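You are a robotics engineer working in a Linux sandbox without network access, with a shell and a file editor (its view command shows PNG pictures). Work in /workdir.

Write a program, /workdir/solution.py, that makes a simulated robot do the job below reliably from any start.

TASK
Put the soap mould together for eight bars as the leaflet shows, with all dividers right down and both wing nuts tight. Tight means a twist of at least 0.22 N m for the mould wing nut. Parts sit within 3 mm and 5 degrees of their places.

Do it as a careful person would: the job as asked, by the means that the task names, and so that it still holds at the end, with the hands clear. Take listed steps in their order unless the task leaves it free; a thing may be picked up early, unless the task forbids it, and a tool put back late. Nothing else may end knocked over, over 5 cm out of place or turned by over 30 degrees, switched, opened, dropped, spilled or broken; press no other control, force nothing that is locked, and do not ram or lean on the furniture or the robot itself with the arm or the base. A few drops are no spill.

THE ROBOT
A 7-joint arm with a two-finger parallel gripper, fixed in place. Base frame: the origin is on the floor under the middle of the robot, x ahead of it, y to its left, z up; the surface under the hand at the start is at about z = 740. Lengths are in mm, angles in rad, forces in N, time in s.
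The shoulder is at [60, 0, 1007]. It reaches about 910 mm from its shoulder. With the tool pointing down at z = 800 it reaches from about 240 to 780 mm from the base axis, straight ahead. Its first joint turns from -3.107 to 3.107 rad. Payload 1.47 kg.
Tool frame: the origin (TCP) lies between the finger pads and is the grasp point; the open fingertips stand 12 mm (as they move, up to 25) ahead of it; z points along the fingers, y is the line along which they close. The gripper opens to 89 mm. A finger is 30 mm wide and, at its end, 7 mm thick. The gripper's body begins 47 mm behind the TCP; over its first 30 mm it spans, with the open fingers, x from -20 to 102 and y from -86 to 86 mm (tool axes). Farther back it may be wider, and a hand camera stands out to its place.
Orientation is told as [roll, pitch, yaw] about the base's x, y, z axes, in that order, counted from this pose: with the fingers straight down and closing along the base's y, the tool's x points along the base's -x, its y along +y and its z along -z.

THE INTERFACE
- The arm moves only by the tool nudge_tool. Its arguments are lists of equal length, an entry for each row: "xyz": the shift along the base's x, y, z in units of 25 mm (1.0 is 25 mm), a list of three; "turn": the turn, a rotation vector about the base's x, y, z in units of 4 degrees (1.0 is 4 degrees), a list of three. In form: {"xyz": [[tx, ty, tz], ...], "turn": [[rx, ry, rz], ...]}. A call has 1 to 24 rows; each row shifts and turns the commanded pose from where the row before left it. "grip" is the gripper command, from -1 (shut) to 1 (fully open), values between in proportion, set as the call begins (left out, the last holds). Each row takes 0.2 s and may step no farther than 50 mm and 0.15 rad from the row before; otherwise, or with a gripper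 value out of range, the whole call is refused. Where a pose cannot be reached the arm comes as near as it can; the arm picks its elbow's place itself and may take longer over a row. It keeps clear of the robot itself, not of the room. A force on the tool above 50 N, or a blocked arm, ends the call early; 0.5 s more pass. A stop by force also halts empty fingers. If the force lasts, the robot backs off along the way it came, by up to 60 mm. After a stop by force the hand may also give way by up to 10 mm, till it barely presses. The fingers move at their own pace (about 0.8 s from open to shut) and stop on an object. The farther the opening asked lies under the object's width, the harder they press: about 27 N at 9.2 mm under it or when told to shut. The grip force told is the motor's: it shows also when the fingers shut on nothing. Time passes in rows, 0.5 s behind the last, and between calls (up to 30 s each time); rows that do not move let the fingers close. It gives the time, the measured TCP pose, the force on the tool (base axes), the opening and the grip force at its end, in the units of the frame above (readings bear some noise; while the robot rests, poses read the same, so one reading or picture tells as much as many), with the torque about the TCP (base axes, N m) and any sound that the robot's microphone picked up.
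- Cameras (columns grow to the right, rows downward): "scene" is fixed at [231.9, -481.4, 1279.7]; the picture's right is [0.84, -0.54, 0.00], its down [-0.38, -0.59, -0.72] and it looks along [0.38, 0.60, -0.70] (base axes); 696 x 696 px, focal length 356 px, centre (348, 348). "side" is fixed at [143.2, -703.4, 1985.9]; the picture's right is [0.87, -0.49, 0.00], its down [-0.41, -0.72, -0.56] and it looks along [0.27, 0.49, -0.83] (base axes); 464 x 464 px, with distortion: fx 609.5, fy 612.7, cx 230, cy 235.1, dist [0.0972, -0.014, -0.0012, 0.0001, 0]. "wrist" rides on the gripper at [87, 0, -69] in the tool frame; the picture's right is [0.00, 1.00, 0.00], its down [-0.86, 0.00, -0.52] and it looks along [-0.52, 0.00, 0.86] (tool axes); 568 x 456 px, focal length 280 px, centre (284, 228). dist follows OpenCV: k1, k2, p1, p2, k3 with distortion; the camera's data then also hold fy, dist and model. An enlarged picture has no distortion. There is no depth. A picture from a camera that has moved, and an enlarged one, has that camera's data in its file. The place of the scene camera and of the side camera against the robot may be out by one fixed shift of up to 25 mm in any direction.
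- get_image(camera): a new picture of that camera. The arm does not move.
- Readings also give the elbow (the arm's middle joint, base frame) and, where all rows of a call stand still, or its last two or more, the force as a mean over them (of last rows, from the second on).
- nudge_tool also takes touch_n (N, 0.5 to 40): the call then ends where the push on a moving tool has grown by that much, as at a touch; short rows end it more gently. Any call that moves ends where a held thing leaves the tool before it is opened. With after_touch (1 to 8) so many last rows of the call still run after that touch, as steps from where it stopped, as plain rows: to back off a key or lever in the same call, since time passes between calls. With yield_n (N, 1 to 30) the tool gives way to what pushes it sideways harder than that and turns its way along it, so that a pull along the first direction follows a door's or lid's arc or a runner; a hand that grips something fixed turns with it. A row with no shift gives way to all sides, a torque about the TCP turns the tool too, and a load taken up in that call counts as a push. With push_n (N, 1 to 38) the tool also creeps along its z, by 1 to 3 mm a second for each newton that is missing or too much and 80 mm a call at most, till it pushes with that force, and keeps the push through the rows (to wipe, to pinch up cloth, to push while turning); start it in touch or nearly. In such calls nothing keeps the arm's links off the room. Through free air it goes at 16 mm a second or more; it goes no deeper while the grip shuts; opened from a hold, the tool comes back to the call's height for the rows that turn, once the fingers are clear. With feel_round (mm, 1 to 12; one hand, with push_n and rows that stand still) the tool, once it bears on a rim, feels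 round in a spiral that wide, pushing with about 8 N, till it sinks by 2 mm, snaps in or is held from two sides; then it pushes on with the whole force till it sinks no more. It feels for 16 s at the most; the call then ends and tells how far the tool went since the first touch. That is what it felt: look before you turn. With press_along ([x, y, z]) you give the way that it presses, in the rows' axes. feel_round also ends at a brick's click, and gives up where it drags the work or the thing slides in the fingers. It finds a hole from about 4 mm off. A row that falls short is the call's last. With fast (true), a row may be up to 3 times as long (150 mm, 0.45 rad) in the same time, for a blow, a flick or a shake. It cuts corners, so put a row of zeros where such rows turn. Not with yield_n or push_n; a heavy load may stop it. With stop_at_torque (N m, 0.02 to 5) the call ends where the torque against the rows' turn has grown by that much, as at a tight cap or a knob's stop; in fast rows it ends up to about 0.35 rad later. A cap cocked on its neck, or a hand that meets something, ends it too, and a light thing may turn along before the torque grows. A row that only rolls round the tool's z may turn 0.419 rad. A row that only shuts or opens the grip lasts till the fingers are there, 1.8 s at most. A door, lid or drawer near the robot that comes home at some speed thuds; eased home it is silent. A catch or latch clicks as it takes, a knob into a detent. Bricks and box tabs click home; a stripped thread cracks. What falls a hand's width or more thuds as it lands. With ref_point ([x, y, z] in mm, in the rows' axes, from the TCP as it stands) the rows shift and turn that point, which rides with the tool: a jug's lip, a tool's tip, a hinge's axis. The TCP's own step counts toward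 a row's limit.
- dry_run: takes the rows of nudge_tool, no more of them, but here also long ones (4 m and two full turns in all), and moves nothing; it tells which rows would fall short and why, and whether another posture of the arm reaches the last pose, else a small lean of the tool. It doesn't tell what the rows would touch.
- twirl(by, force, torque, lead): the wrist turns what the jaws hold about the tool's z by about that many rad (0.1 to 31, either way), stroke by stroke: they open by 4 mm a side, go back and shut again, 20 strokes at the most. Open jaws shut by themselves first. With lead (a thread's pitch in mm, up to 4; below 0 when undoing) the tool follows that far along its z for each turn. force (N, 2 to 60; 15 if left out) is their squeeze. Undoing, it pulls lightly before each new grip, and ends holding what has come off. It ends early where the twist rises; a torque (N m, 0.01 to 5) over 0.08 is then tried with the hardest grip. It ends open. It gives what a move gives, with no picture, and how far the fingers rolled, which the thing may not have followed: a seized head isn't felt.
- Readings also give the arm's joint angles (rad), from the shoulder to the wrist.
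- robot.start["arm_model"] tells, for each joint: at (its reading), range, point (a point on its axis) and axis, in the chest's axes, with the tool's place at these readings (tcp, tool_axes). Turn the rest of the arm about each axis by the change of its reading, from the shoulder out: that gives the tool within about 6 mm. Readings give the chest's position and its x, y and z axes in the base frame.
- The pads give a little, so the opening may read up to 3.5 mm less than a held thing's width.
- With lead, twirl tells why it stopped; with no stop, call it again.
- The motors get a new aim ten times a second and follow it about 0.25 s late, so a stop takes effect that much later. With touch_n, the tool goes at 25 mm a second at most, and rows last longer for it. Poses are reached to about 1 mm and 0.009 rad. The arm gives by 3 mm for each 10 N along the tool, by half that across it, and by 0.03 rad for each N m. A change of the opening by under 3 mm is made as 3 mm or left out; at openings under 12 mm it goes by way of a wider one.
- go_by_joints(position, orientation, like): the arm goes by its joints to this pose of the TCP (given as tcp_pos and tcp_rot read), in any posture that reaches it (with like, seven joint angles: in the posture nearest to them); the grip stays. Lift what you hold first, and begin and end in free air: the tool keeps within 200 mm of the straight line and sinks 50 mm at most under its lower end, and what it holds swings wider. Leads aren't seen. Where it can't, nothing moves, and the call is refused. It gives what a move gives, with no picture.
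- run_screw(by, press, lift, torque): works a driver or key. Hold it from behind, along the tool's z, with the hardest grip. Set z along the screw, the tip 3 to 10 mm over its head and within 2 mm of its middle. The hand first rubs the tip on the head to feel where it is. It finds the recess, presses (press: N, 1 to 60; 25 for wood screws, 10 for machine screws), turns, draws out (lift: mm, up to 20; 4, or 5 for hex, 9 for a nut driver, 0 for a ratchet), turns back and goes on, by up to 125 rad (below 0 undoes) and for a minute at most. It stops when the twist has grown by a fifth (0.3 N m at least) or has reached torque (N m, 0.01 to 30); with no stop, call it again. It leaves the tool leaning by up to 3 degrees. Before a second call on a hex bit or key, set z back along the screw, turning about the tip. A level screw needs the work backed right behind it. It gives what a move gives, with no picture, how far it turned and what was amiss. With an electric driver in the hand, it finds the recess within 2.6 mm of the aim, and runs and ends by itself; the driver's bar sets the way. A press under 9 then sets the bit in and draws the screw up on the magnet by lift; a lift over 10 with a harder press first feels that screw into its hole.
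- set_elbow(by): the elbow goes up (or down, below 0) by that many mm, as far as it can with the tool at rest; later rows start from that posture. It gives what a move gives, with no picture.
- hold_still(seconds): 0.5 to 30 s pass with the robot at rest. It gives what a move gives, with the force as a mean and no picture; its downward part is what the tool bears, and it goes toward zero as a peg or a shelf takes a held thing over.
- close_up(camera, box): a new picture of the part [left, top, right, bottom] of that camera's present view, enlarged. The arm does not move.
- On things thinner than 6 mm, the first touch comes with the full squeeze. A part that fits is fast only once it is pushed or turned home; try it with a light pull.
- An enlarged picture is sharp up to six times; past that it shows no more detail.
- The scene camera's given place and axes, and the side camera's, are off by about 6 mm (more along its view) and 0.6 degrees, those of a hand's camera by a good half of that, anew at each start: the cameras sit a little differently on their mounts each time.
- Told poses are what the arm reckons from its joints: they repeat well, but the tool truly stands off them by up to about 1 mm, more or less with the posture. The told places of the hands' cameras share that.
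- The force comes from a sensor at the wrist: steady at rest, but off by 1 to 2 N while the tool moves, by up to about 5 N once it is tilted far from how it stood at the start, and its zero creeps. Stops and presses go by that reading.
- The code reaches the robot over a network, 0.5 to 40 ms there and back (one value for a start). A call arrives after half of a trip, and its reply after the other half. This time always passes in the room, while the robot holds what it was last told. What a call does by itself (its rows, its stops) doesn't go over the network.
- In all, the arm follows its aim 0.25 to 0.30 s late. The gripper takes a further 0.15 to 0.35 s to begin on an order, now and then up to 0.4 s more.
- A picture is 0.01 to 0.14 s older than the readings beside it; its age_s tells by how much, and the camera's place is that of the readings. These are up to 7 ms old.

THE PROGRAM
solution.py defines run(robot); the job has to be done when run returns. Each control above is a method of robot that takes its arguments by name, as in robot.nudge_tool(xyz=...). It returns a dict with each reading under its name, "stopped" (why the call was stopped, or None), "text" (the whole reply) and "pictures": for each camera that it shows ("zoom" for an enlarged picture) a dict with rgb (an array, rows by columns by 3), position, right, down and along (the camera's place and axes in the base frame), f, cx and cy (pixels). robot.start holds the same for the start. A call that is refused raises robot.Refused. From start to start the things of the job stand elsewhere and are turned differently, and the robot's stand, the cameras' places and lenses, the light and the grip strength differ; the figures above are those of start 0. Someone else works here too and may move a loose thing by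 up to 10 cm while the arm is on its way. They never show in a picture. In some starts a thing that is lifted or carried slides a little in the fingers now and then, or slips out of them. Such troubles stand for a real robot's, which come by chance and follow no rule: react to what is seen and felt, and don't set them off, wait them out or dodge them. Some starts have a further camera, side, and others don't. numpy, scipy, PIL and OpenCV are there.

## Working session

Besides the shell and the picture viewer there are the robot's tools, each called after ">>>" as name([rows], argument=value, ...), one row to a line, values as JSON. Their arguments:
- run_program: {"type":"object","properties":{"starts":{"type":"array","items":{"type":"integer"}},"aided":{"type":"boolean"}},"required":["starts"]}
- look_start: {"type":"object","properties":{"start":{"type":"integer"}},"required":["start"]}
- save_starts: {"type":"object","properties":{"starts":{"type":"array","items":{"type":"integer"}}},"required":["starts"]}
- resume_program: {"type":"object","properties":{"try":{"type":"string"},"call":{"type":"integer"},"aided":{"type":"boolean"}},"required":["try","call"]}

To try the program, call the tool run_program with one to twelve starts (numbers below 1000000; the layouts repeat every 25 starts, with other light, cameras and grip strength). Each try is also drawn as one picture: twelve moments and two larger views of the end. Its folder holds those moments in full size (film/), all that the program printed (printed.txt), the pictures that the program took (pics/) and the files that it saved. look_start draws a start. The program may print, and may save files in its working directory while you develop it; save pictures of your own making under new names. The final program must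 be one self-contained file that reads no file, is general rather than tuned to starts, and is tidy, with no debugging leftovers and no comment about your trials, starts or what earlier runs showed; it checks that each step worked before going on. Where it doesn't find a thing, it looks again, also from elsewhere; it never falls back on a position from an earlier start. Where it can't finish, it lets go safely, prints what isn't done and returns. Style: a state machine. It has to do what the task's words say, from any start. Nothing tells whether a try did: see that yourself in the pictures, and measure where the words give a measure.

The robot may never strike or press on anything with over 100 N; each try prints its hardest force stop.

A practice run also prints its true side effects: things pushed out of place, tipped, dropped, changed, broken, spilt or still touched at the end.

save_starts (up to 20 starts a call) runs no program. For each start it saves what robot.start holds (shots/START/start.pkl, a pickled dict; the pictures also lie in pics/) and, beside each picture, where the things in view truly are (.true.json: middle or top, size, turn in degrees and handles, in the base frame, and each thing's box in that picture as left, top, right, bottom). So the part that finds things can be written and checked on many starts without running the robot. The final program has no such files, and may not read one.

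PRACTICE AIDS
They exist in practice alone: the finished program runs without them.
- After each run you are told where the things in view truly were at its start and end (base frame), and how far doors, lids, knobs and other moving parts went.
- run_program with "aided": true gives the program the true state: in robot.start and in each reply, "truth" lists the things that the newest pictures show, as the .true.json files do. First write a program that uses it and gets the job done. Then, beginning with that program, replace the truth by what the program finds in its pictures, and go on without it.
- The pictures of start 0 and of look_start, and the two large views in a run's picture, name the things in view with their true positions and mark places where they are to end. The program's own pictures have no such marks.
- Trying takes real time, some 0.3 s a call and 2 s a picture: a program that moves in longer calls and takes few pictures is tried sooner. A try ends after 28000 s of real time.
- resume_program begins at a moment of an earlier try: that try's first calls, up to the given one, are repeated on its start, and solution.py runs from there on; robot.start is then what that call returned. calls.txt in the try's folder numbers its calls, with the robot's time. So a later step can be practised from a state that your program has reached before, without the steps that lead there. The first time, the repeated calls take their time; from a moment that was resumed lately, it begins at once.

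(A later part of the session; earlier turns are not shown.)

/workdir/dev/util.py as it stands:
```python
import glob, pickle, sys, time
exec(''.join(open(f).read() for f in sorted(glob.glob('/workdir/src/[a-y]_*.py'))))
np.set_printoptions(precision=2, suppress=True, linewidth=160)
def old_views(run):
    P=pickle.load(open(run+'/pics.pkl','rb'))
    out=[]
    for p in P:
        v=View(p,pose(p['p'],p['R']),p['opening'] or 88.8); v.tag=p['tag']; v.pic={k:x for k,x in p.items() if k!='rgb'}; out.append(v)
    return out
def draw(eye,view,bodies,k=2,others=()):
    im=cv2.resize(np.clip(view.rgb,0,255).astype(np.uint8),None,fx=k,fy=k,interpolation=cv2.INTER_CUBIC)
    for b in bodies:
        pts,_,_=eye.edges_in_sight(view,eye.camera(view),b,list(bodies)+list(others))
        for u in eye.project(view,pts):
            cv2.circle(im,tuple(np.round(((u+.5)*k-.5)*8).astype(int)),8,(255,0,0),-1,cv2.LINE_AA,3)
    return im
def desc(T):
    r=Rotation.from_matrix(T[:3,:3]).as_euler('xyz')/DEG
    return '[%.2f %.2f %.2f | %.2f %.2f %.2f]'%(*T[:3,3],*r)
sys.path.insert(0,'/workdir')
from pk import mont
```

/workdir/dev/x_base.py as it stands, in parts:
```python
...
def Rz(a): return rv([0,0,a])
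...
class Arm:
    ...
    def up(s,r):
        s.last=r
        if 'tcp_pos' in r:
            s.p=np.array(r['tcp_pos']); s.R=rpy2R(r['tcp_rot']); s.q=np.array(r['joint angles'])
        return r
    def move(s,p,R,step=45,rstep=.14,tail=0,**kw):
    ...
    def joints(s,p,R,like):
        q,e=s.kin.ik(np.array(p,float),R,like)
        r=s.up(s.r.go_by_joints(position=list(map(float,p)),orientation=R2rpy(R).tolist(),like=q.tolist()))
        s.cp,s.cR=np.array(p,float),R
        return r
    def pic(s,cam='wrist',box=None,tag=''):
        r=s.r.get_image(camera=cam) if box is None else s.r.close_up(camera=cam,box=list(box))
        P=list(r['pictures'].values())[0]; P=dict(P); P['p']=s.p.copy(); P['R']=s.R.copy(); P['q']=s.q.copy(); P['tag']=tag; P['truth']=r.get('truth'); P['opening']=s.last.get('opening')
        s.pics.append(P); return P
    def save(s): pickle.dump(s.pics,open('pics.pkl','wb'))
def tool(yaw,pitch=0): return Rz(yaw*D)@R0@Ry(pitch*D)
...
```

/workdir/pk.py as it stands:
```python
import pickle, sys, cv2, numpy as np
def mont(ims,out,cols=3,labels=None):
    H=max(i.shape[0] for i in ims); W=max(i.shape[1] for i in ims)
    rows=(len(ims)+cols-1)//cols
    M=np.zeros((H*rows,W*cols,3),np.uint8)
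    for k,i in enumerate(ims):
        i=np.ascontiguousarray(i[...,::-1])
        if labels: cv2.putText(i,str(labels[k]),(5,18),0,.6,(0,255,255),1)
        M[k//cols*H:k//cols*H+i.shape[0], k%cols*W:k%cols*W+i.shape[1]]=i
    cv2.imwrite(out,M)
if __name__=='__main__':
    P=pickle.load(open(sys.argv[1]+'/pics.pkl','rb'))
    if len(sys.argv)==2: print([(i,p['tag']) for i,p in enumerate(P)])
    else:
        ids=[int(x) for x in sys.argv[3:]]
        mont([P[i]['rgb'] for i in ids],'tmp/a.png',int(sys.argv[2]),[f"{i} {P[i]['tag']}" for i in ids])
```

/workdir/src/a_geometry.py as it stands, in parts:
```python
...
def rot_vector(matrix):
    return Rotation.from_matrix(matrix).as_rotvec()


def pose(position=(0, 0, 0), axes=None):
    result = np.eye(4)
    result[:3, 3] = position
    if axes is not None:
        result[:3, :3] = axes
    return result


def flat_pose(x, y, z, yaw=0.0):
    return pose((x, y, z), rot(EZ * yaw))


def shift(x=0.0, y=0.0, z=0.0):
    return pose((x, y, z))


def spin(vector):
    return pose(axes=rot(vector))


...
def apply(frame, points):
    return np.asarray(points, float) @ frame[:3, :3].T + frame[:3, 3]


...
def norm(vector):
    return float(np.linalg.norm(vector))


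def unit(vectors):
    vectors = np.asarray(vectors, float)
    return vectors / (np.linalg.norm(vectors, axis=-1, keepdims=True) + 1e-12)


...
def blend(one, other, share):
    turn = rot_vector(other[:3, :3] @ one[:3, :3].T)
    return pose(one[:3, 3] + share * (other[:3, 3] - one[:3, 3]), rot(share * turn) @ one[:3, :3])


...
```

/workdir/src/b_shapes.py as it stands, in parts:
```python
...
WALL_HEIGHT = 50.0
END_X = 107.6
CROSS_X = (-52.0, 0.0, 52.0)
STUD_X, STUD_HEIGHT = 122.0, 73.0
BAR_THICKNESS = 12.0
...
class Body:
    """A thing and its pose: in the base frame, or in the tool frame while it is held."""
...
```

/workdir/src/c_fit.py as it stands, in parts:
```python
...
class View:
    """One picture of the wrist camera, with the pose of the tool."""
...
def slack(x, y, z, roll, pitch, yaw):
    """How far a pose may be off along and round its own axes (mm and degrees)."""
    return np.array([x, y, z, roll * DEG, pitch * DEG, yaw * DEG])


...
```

View /workdir/tmp/a.png

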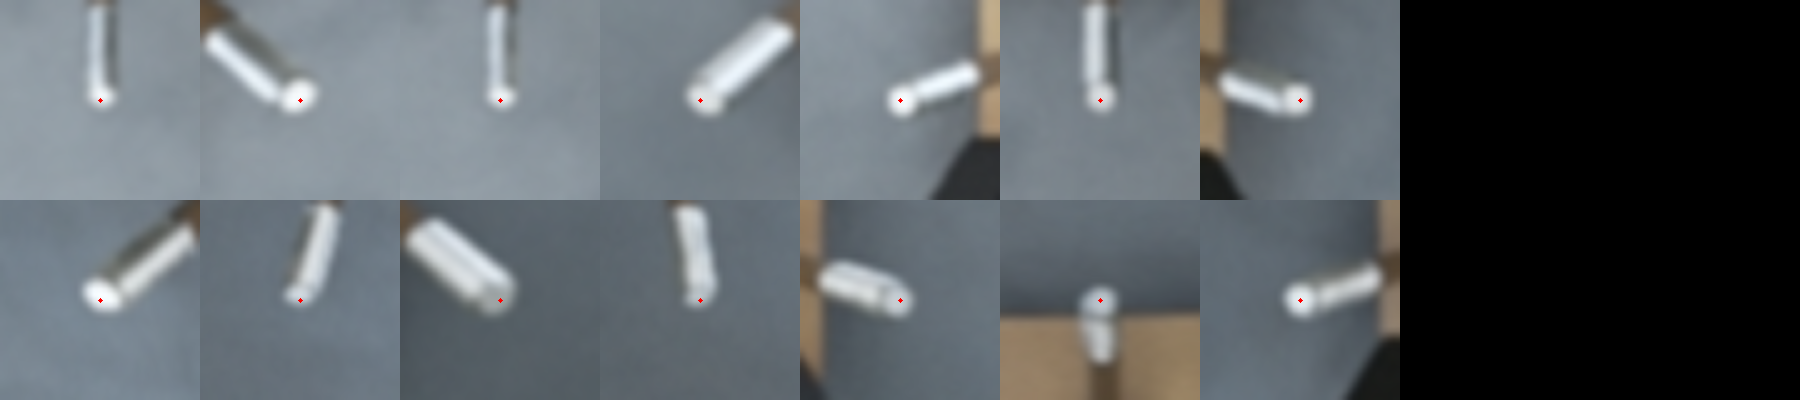

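```bash
cd /workdir; sed -i 's/^END_X = 107.6/END_X = 107.8/; s/122.0, 73.0/122.0, 72.7/' src/b_shapes.py; cat > dev/x3.py <<'EOF'
def run(robot):
    a=Arm(robot)
    r=a.move(a.p+[0,0,50],a.R)
    r=a.joints([480,60,1080],tool(180,31),[0,0,0,1.5,0,1.5,0])
    a.move([529,79,900],tool(79,0),tail=2)
    def rec(tag):
        P=a.pic(tag=tag); P['cp']=a.cp.copy(); P['cR']=a.cR.copy()
    rec('start')
    for d in [[.2,0,0]]*6+[[-.2,0,0]]*5+[[0,.2,0]]*6+[[0,0,-.3]]*4:
        a.move(a.cp+d,a.cR); rec('small')
    for d in [.1]*7+[-.1]*7:
        a.move(a.cp,Rz(d*D)@a.cR); rec('yaw')
    for k in range(8):
        c,R=a.cp+[.15,0,0],Rz(.05*D)@a.cR
        rows=[[0,0,4],[.15,0,-4]]
        a.up(robot.nudge_tool(xyz=[list(np.array(x)/25) for x in rows],turn=[[0,0,1/4],[0,0,-.95/4]])); a.cp,a.cR=c,R; rec('detour')
    for k in range(8):
        c,R=a.cp+[0,.15,0],Rz(-.05*D)@a.cR
        amp=[0,1,-.7,.45,-.25,.12,0]; dd=np.diff(amp)
        xyz=[np.array([2,2,2.])*x/25 for x in dd]; turn=[np.array([.6,.6,1])*x/4 for x in dd]
        xyz[0][1]+=.15/25; turn[0][2]-=.05/4
        a.up(robot.nudge_tool(xyz=[list(x) for x in xyz],turn=[list(x) for x in turn])); a.cp,a.cR=c,R; rec('dither')
    a.save()
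EOF
cat dev/x_base.py dev/x3.py > solution.py
```

```text
(no output)
```

>>> run_program(starts=[0])

```text
start 0: the program ran to its end; ended at 60 s after 106 calls; force stops 0; side effects: none; picture: runs/005_start0/film.png
truly, at the start (base frame, mm): soap mould base middle [529.0, 79.0, 786.0], turned -11.0 degrees; long mould side middle [409.0, 455.0, 772.0], turned -46.0 degrees; long mould side middle [627.0, 248.0, 768.0], turned 178.0 degrees; short mould end middle [535.0, -137.0, 771.0], turned -180.0 degrees; short mould end middle [535.0, -313.0, 771.0], turned 0.0 degrees; long divider middle [535.0, 382.0, 771.0], turned -90.0 degrees; cross divider middle [535.0, -181.0, 771.0], turned 0.0 degrees; cross divider middle [535.0, -225.0, 771.0], turned 0.0 degrees; cross divider middle [535.0, -269.0, 771.0], turned 0.0 degrees; teal clamp bar middle [742.0, 292.0, 750.0], turned -3.0 degrees; teal clamp bar middle [740.0, -289.0, 750.0], turned 76.0 degrees; mould wing nut middle [533.0, -462.0, 748.0], turned 54.0 degrees; mould wing nut middle [550.0, -377.0, 748.0], turned -15.0 degrees
truly, at the end (base frame, mm): soap mould base middle [529.0, 79.0, 786.0], turned -11.0 degrees; long mould side middle [409.0, 455.0, 772.0], turned -46.0 degrees; long mould side middle [627.0, 248.0, 768.0], turned 178.0 degrees; short mould end middle [535.0, -137.0, 771.0], turned -180.0 degrees; short mould end middle [535.0, -313.0, 771.0], turned 0.0 degrees; long divider middle [535.0, 382.0, 771.0], turned -90.0 degrees; cross divider middle [535.0, -181.0, 771.0], turned 0.0 degrees; cross divider middle [535.0, -225.0, 771.0], turned 0.0 degrees; cross divider middle [535.0, -269.0, 771.0], turned 0.0 degrees; teal clamp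 bar middle [742.0, 292.0, 750.0], turned -3.0 degrees; teal clamp bar middle [740.0, -289.0, 750.0], turned 76.0 degrees; mould wing nut middle [533.0, -462.0, 748.0], turned 54.0 degrees; mould wing nut middle [550.0, -377.0, 748.0], turned -15.0 degrees; soap mould leaflet middle [957.0, -23.0, 873.0], turned -89.0 degrees
```

```bash
cd /workdir; cat > dev/t5.py <<'EOF'
exec(open('/workdir/dev/util.py').read())
V=old_views('runs/003_start0')[:12]; W=old_views(sorted(glob.glob('runs/*_start0'))[-1])
eye=Eye(V[0].pic,V[0].tool); b=Body(BASE,flat_pose(529,79,760,-11*DEG))
m=eye.fit(V,{b:slack(10,10,3,.2,.2,3)},reaches=(8,5,3,1.5,1,.7,.7),mount_slack=slack(3,3,3,.4,.4,.4))
first=None
for w in W:
    c=Body(BASE,b.pose.copy()); eye.fit([w],{c:slack(3,3,3,.5,.5,3)})
    T=b.pose@inv(c.pose)@w.tool
    if first is None: first=(T,w.tool,pose(w.pic['cp'],w.pic['cR']),np.array(w.pic['position']),w.pic['q'])
    f=lambda A,B: np.r_[A[:3,3]-B[:3,3],rot_vector(A[:3,:3]@B[:3,:3].T)[2]/DEG]
    g=lambda v:' '.join('%5.2f'%x for x in v)
    print(w.tag[:3],'cmd',g(f(pose(w.pic['cp'],w.pic['cR']),first[2])),'|tcp',g(f(w.tool,first[1])),'|vis',g(f(T,first[0])),'|cam',' '.join('%4.1f'%x for x in w.pic['position']-first[3]),np.round((w.pic['q']-first[4])*1000).astype(int))
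EOF
python3 dev/t5.py
```

```text
sta cmd  0.00  0.00  0.00  0.00 |tcp  0.00  0.00  0.00  0.00 |vis  0.00  0.00  0.00  0.00 |cam  0.0  0.0  0.0 [0 0 0 0 0 0 0]
sma cmd  0.20  0.00  0.00  0.00 |tcp -0.10 -0.10  0.00  0.00 |vis  0.08 -0.16  0.06  0.03 |cam  0.0 -0.1  0.0 [0 0 0 0 0 0 0]
sma cmd  0.40  0.00  0.00  0.00 |tcp  0.70 -0.80 -0.10  0.00 |vis  0.62 -0.57 -0.04  0.02 |cam  0.8 -0.8  0.0 [ 0  2  0 -3 -2  0 -2]
sma cmd  0.60  0.00  0.00  0.00 |tcp  0.70 -0.70 -0.10  0.00 |vis  0.69 -0.64  0.00  0.01 |cam  0.8 -0.8  0.0 [ 0  2  0 -3 -2  0 -2]
sma cmd  0.80  0.00  0.00  0.00 |tcp  0.70 -0.70 -0.10  0.00 |vis  0.67 -0.64  0.02  0.01 |cam  0.8 -0.8  0.0 [ 0  2  0 -3 -2  0 -2]
sma cmd  1.00  0.00  0.00  0.00 |tcp  0.70 -0.70 -0.10  0.00 |vis  0.63 -0.63 -0.01  0.01 |cam  0.8 -0.8  0.0 [ 0  2  0 -3 -2  0 -2]
sma cmd  1.20  0.00  0.00  0.00 |tcp  0.70 -0.70 -0.10  0.00 |vis  0.62 -0.63  0.00  0.01 |cam  0.8 -0.8  0.0 [ 0  2  0 -3 -2  0 -2]
sma cmd  1.00  0.00  0.00  0.00 |tcp  0.70 -0.70 -0.10  0.00 |vis  0.64 -0.62  0.00  0.02 |cam  0.8 -0.8  0.0 [ 0  2  0 -3 -2  0 -2]
sma cmd  0.80  0.00  0.00  0.00 |tcp  0.70 -0.70 -0.10  0.00 |vis  0.60 -0.62 -0.00  0.01 |cam  0.8 -0.8  0.0 [ 0  2  0 -3 -2  0 -2]
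sma cmd  0.60  0.00  0.00  0.00 |tcp  0.70 -0.70 -0.10  0.00 |vis  0.63 -0.61  0.00  0.01 |cam  0.8 -0.8  0.0 [ 0  2  0 -3 -2  0 -2]
sma cmd  0.40  0.00  0.00  0.00 |tcp  0.70 -0.70 -0.10  0.00 |vis  0.76 -0.64  0.01  0.01 |cam  0.8 -0.8  0.0 [ 0  2  0 -3 -2  0 -2]
sma cmd  0.20  0.00  0.00  0.00 |tcp  0.80 -0.70 -0.10  0.00 |vis  0.64 -0.62  0.01  0.01 |cam  0.8 -0.8  0.0 [ 0  2  0 -3 -2  0 -2]
sma cmd  0.20  0.20  0.00  0.00 |tcp -0.20 -0.10  0.00  0.11 |vis -0.06 -0.01  0.06  0.03 |cam -0.2  0.1  0.0 [0 0 0 0 0 0 0]
sma cmd  0.20  0.40  0.00  0.00 |tcp -0.20 -0.20  0.00  0.00 |vis  0.06 -0.15  0.04  0.03 |cam -0.1  0.0  0.0 [0 0 0 0 0 0 0]
sma cmd  0.20  0.60  0.00  0.00 |tcp -0.20 -0.20  0.00  0.00 |vis  0.09 -0.18  0.04  0.03 |cam -0.1  0.0  0.0 [0 0 0 0 0 0 0]
sma cmd  0.20  0.80  0.00  0.00 |tcp -0.20 -0.20  0.00  0.00 |vis  0.12 -0.17  0.03  0.03 |cam -0.1  0.0  0.0 [0 0 0 0 0 0 0]
sma cmd  0.20  1.00  0.00  0.00 |tcp -0.20 -0.20  0.00  0.00 |vis  0.13 -0.16  0.04  0.03 |cam -0.1  0.0  0.0 [0 0 0 0 0 0 0]
sma cmd  0.20  1.20  0.00  0.00 |tcp  0.30  0.80 -0.10  0.11 |vis  0.56  0.89  0.01  0.06 |cam  0.6  0.8 -0.1 [ 2  2  0 -3 -2  0  2]
sma cmd  0.20  1.20 -0.30  0.00 |tcp  0.30  0.70 -0.10  0.00 |vis  0.38  0.85 -0.00  0.05 |cam  0.6  0.6 -0.1 [ 2  2  0 -1 -2  0  2]
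sma cmd  0.20  1.20 -0.60  0.00 |tcp  0.30  0.70 -1.20  0.00 |vis  0.64  0.75 -1.07  0.04 |cam  0.6  0.9 -1.1 [ 2  4  0 -1 -2 -2  3]
sma cmd  0.20  1.20 -0.90  0.00 |tcp  0.30  0.70 -1.10  0.00 |vis  0.61  0.73 -0.95  0.04 |cam  0.6  0.8 -1.0 [ 2  4  0 -1 -2 -2  2]
sma cmd  0.20  1.20 -1.20  0.00 |tcp  0.30  0.70 -1.10  0.00 |vis  0.59  0.72 -0.95  0.04 |cam  0.6  0.8 -1.0 [ 2  4  0 -1 -2 -2  3]
yaw cmd  0.20  1.20 -1.20  0.10 |tcp  0.30  0.70 -1.10  0.00 |vis  0.65  0.72 -0.97  0.04 |cam  0.6  0.8 -1.0 [ 2  4  0 -1 -2 -2  3]
yaw cmd  0.20  1.20 -1.20  0.20 |tcp  0.30  0.70 -1.10  0.00 |vis  0.60  0.74 -0.96  0.04 |cam  0.6  0.8 -1.0 [ 2  4  0 -1 -2 -2  2]
yaw cmd  0.20  1.20 -1.20  0.30 |tcp  0.30  0.70 -1.10  0.63 |vis  0.31  0.87 -0.99  0.56 |cam  1.4  0.6 -1.0 [ 2  4  0 -1 -2 -2 -7]
yaw cmd  0.20  1.20 -1.20  0.40 |tcp  0.30  0.70 -1.10  0.52 |vis  0.36  0.81 -0.99  0.55 |cam  1.3  0.6 -1.0 [ 2  4  0 -1 -2 -2 -7]
yaw cmd  0.20  1.20 -1.20  0.50 |tcp  0.30  0.70 -1.10  0.52 |vis  0.34  0.79 -0.99  0.55 |cam  1.3  0.6 -1.0 [ 2  4  0 -1 -2 -2 -5]
yaw cmd  0.20  1.20 -1.20  0.60 |tcp  0.30  0.70 -1.10  0.52 |vis  0.31  0.85 -0.99  0.55 |cam  1.3  0.6 -1.0 [ 2  4  0 -1 -2 -2 -7]
yaw cmd  0.20  1.20 -1.20  0.70 |tcp  0.30  0.70 -1.10  0.52 |vis  0.32  0.78 -0.99  0.55 |cam  1.3  0.6 -1.0 [ 2  4  0 -1 -2 -2 -5]
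yaw cmd  0.20  1.20 -1.20  0.60 |tcp  0.30  0.70 -1.10  0.52 |vis  0.35  0.85 -0.99  0.55 |cam  1.3  0.6 -1.0 [ 2  4  0 -1 -2 -2 -7]
yaw cmd  0.20  1.20 -1.20  0.50 |tcp  0.30  0.70 -1.10  0.52 |vis  0.31  0.79 -0.99  0.56 |cam  1.3  0.6 -1.0 [ 2  4  0 -1 -2 -2 -7]
yaw cmd  0.20  1.20 -1.20  0.40 |tcp  0.30  0.70 -1.10  0.52 |vis  0.32  0.84 -0.99  0.55 |cam  1.3  0.6 -1.0 [ 2  4  0 -1 -2 -2 -5]
yaw cmd  0.20  1.20 -1.20  0.30 |tcp  0.30  0.70 -1.10  0.52 |vis  0.34  0.81 -0.99  0.56 |cam  1.3  0.6 -1.0 [ 2  4  0 -1 -2 -2 -7]
yaw cmd  0.20  1.20 -1.20  0.20 |tcp  0.30  0.70 -1.10  0.52 |vis  0.32  0.82 -0.99  0.55 |cam  1.3  0.6 -1.0 [ 2  4  0 -1 -2 -2 -5]
yaw cmd  0.20  1.20 -1.20  0.10 |tcp  0.30  0.70 -1.10  0.52 |vis  0.33  0.85 -0.99  0.55 |cam  1.3  0.6 -1.0 [ 2  4  0 -1 -2 -2 -7]
yaw cmd  0.20  1.20 -1.20 -0.00 |tcp  0.30  0.70 -1.10  0.00 |vis  0.59  0.74 -0.97  0.03 |cam  0.6  0.7 -1.0 [ 2  4  0 -1 -2 -2  3]
det cmd  0.35  1.20 -1.20  0.05 |tcp  0.20  0.70 -1.40  0.34 |vis -0.12  0.69 -0.88  0.32 |cam  1.0  0.7 -1.4 [ 3  5 -2 -1 -4 -2 -2]
det cmd  0.50  1.20 -1.20  0.10 |tcp  0.30  0.80 -1.50  0.40 |vis -0.12  0.90 -1.28  0.34 |cam  1.0  0.8 -1.5 [ 3  4 -2  0 -4 -4 -2]
det cmd  0.65  1.20 -1.20  0.15 |tcp  0.30  0.80 -1.10  0.40 |vis  0.18  0.99 -1.03  0.40 |cam  0.9  0.9 -1.0 [ 5  2 -2  0 -2 -6 -4]
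det cmd  0.80  1.20 -1.20  0.20 |tcp  0.40  0.80 -1.40  0.40 |vis  0.20  0.89 -1.31  0.40 |cam  1.0  0.9 -1.2 [ 5  4 -4  0 -4 -6 -4]
det cmd  0.95  1.20 -1.20  0.25 |tcp  0.40  0.80 -1.20  0.52 |vis  0.45  1.00 -1.15  0.45 |cam  1.1  0.9 -1.1 [ 7  2 -4  0 -4 -6 -4]
det cmd  1.10  1.20 -1.20  0.30 |tcp  0.60  0.80 -1.40  0.40 |vis  0.50  0.91 -1.26  0.40 |cam  1.1  0.9 -1.3 [ 7  4 -5  0 -4 -7 -2]
det cmd  1.25  1.20 -1.20  0.35 |tcp  0.50  0.70 -1.10  0.40 |vis  0.37  0.88 -1.02  0.37 |cam  1.7  0.5 -1.2 [ 7  7 -7 -5  2  1 -9]
det cmd  1.40  1.20 -1.20  0.40 |tcp  1.30  0.60 -0.90  0.69 |vis  1.18  0.67 -0.98  0.70 |cam  2.2  0.1 -1.1 [  9   5  -7  -3  -2  -2 -11]
dit cmd  1.40  1.35 -1.20  0.35 |tcp  0.90  1.20 -1.10  0.69 |vis  0.67  1.17 -1.13  0.66 |cam  2.0  0.9 -1.3 [10  5 -9 -3 -2 -2 -9]
dit cmd  1.40  1.50 -1.20  0.30 |tcp  1.10  0.90 -0.70  0.52 |vis  1.50  0.78 -0.76  0.52 |cam  2.1  0.7 -1.0 [ 12   7 -11  -5   0   1  -9]
dit cmd  1.40  1.65 -1.20  0.25 |tcp  0.70  1.50 -0.90  0.40 |vis  1.04  1.31 -0.98  0.44 |cam  1.4  1.3 -1.1 [ 16   4 -12  -1  -2  -6  -4]
dit cmd  1.40  1.80 -1.20  0.20 |tcp  0.80  1.00 -1.30  0.40 |vis  0.75  0.82 -1.36  0.42 |cam  1.7  0.7 -1.5 [ 16   5 -14  -3   2   0  -9]
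dit cmd  1.40  1.95 -1.20  0.15 |tcp  0.70  1.60 -1.20  0.29 |vis  1.04  1.62 -1.33  0.25 |cam  1.1  1.4 -1.4 [ 17   4 -14  -1   0  -6  -2]
dit cmd  1.40  2.10 -1.20  0.10 |tcp  0.40  1.90 -1.40  0.46 |vis  0.15  2.02 -1.36  0.41 |cam  0.9  1.9 -1.4 [ 19   4 -16   0   0  -6  -4]
dit cmd  1.40  2.25 -1.20  0.05 |tcp  1.20  2.20 -1.10  0.23 |vis  1.00  2.01 -1.07  0.21 |cam  1.6  2.0 -1.2 [ 21   5 -18  -3   0  -4   2]
dit cmd  1.40  2.40 -1.20 -0.00 |tcp  1.10  2.20 -1.30 -0.06 |vis  0.81  2.16 -1.27 -0.07 |cam  1.2  2.0 -1.4 [ 23   5 -19  -3   2  -4   3]
```

```bash
cd /workdir/src; cat > e_arm.py <<'EOF'
# ---------------------------------------------------------------- the arm

DOWN = np.diag([-1.0, 1.0, -1.0])
FULL_OPENING = 88.8
CAMERA_TILT = 31.1 * DEG


def tool_axes(yaw, pitch=0.0, roll=0.0):
    """Fingers down with the camera's side towards `yaw`; a positive pitch swings the fingertips that way."""
    return rot(EZ * (yaw + math.pi)) @ DOWN @ rot(EY * pitch) @ rot(EX * roll)


class Trouble(Exception):
    """A step did not go as planned."""


class Slipped(Trouble):
    """The held thing has left the fingers."""


class Arm:
    """Moves the tool along rows and keeps the newest readings."""

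    def __init__(self, robot):
        self.robot = robot
        self.holding = False
        self.read(robot.start)
        self.aim = self.tool.copy()
        model = robot.start["arm_model"]
        chest = np.array(robot.start["chest position"], float)
        self.zero, self.limits = np.array(model["at"]), np.array(model["range"])
        self.pivots, self.hinges = np.array(model["point"]) + chest, unit(model["axis"])
        self.zero_tool = pose(np.array(model["tcp"]) + chest,
                              Rotation.from_matrix(np.array(model["tool_axes"]).T).as_matrix())
        self.shoulder, elbow, wrist = self.pivots[[1, 3, 5]]
        self.length = norm(elbow - self.shoulder) + norm(wrist - elbow)
        in_tool = apply(inv(self.zero_tool), wrist)
        self.wrist_back, self.wrist_aside = -in_tool[2], norm(in_tool[:2])

    def read(self, reply):
        self.tool = pose(reply["tcp_pos"], Rotation.from_euler("xyz", reply["tcp_rot"]).as_matrix() @ DOWN)
        self.opening, self.joints = reply["opening"], np.array(reply["joint angles"])
        self.force, self.torque = np.array(reply["force"]), np.array(reply["wrist_torque"])
        self.text, self.stopped = reply["text"], reply["stopped"]

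    # -- what the arm can do

    def spare_reach(self, tool):
        """By how much the arm is short of being stretched, or of being folded up, at this pose."""
        fingers = tool[:3, 2]
        to_wrist = tool[:3, 3] - self.wrist_back * fingers - self.shoulder
        along = to_wrist @ fingers
        stretch = math.hypot(along, norm(to_wrist - along * fingers) - self.wrist_aside)
        return min(self.length - stretch, stretch - 140, norm(to_wrist[:2]) - 150)

    def bearing(self, point):
        return math.atan2(point[1] - self.shoulder[1], point[0] - self.shoulder[0])

    def heading(self, tool):
        """The hand's turn against the arm, from 0 to 2 pi; at both ends the camera faces the robot."""
        upright = tool[:3, :3] @ DOWN
        twist = math.atan2(upright[1, 0] - upright[0, 1], upright[0, 0] + upright[1, 1])
        return (twist + math.pi - self.bearing(tool[:3, 3])) % (2 * math.pi)

    def forward(self, joints):
        frame, pivots, hinges = np.eye(4), [], []
        for pivot, hinge, angle in zip(self.pivots, self.hinges, joints - self.zero):
            pivots.append(apply(frame, pivot))
            hinges.append(frame[:3, :3] @ hinge)
            frame = frame @ shift(*pivot) @ spin(hinge * angle) @ shift(*-pivot)
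        return frame @ self.zero_tool, np.array(pivots), np.array(hinges)

    def easy_posture(self, tool):
        """Joint angles for the pose, with the elbow up over the line from shoulder to hand."""
        joints = np.array([self.bearing(tool[:3, 3]), 0.1, 0, 1.9, 0, 1.2, math.pi - self.heading(tool)])
        freedom = np.array([1, 1, 0.15, 1, 1, 1, 1])
        for _ in range(60):
            reached, pivots, hinges = self.forward(joints)
            error = np.r_[tool[:3, 3] - reached[:3, 3], 300 * rot_vector(tool[:3, :3] @ reached[:3, :3].T)]
            if norm(error) < 0.5:
                break
            slope = np.r_[np.cross(hinges, reached[:3, 3] - pivots).T, 300 * hinges.T] * freedom
            step = freedom * (slope.T @ np.linalg.solve(slope @ slope.T + 50 * np.eye(6), error))
            joints = np.clip(joints + step * min(1, 0.4 / np.abs(step).max()), *self.limits.T)
        return joints

    # -- moving

    @staticmethod
    def rows(start, poses):
        pairs = list(zip([start] + poses, poses))
        return {"xyz": [((b[:3, 3] - a[:3, 3]) / 25).tolist() for a, b in pairs],
                "turn": [(rot_vector(b[:3, :3] @ a[:3, :3].T) / (4 * DEG)).tolist() for a, b in pairs]}

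    def follow(self, poses, **options):
        """Sends one row for each pose. Gives False where the way was ended early."""
        for first in range(0, len(poses), 24):
            start, part = self.aim, poses[first:first + 24]
            self.read(self.robot.nudge_tool(**self.rows(start, part), **options))
            self.aim = part[-1].copy()
            if self.stopped:
                on_way = [blend(a, b, s) for a, b in zip([start] + part, part) for s in np.linspace(0, 1, 21)]
                nearest = min(on_way, key=lambda frame: np.dot(gap(frame, self.tool), (1, 100)))
                self.aim = nearest if np.dot(gap(nearest, self.tool), (1, 100)) < 3 else self.tool.copy()
            if self.holding and self.opening < 1.2:
                raise Slipped("the fingers have shut on nothing")
            if self.stopped:
                return False
        return True

    def between(self, start, target, step=40.0, turn=0.12):
        distance, angle = gap(start, target)
        count = max(1, math.ceil(max(distance / step, angle / turn)))
        return [blend(start, target, (k + 1) / count) for k in range(count)]

    def line(self, *targets, step=40.0, turn=0.12, **options):
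        poses = []
        for start, target in zip((self.aim,) + targets, targets):
            poses += self.between(start, target, step, turn)
        return self.follow(poses, **options)

    def jump(self, target):
        """Goes by the joints, into the easy posture."""
        orientation = Rotation.from_matrix(target[:3, :3] @ DOWN).as_euler("xyz")
        self.read(self.robot.go_by_joints(position=target[:3, 3].tolist(), orientation=orientation.tolist(),
                                          like=self.easy_posture(target).tolist()))
        self.aim = self.tool.copy() if self.stopped else target.copy()

    def grip(self, opening):
        self.follow([self.aim], grip=float(np.clip(2 * opening / FULL_OPENING - 1, -1, 1)))

    def rest(self, seconds=0.5):
        self.read(self.robot.hold_still(seconds=seconds))

    def look(self, window=None):
        """A picture of the wrist camera, or an enlarged one of a window of it."""
        if window is None:
            picture = self.robot.get_image(camera="wrist")["pictures"]["wrist"]
        else:
            picture = self.robot.close_up(camera="wrist", box=[int(edge) for edge in window])["pictures"]["zoom"]
        return View(picture, self.tool.copy(), self.opening)


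EOF
cd ..; cat > dev/x4.py <<'EOF'
import pickle
def run(robot):
    arm=Arm(robot); eye=Eye(robot.start['pictures']['wrist'],arm.tool); V=[]
    print(arm.length,arm.wrist_back,arm.wrist_aside)
    arm.line(pose(np.r_[arm.tool[:2,3],1060],arm.tool[:3,:3]))
    for k,az in enumerate((-50,-25,0,25,50)):
        a=az*DEG; R=tool_axes(a,CAMERA_TILT)
        T=pose(np.array([arm.shoulder[0]+540*math.cos(a),540*math.sin(a),1190])-R@eye.mount[:3,3],R)
        if k==0: arm.jump(T)
        else: arm.line(T)
        print(az,arm.spare_reach(T),arm.joints,gap(arm.tool,T),arm.stopped)
        r=robot.get_image(camera='wrist'); V.append((r['pictures']['wrist'],arm.tool.copy(),arm.opening,r.get('truth')))
    pickle.dump((V,eye.mount,robot.start['truth']),open('survey.pkl','wb'))
    if abs(robot.start['tcp_pos'][0]-446.9)<.3 and abs(robot.start['tcp_pos'][1]-119.8)<.3:
        S=robot.start['pictures']['scene']; G=[]
        p=np.array([480,-100,1000.]); fw=unit(p-[0,0,-50]-S['position'])
        for mode in (0,1):
            z=unit(np.cross(np.cross(fw,-EZ),fw)); 
            R=np.c_[np.cross(fw,z),fw,z] if mode==0 else np.c_[-fw,np.cross(z,-fw),z]
            try: arm.jump(pose(p,R))
            except robot.Refused as e: print(e); continue
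            for o in (88.8,34,14):
                arm.grip(o)
                d=p-70*z-S['position']; u=S['cx']+S['f']*d@S['right']/(d@S['along']); v=S['cy']+S['f']*d@S['down']/(d@S['along'])
                r=robot.close_up(camera='scene',box=[int(u-110),int(v-110),int(u+110),int(v+110)]); G.append((r['pictures']['zoom'],arm.tool.copy(),arm.opening))
        pickle.dump(G,open('grip.pkl','wb'))
EOF
cat src/[a-e]_*.py dev/x4.py > solution.py
```

```text
(no output)
```

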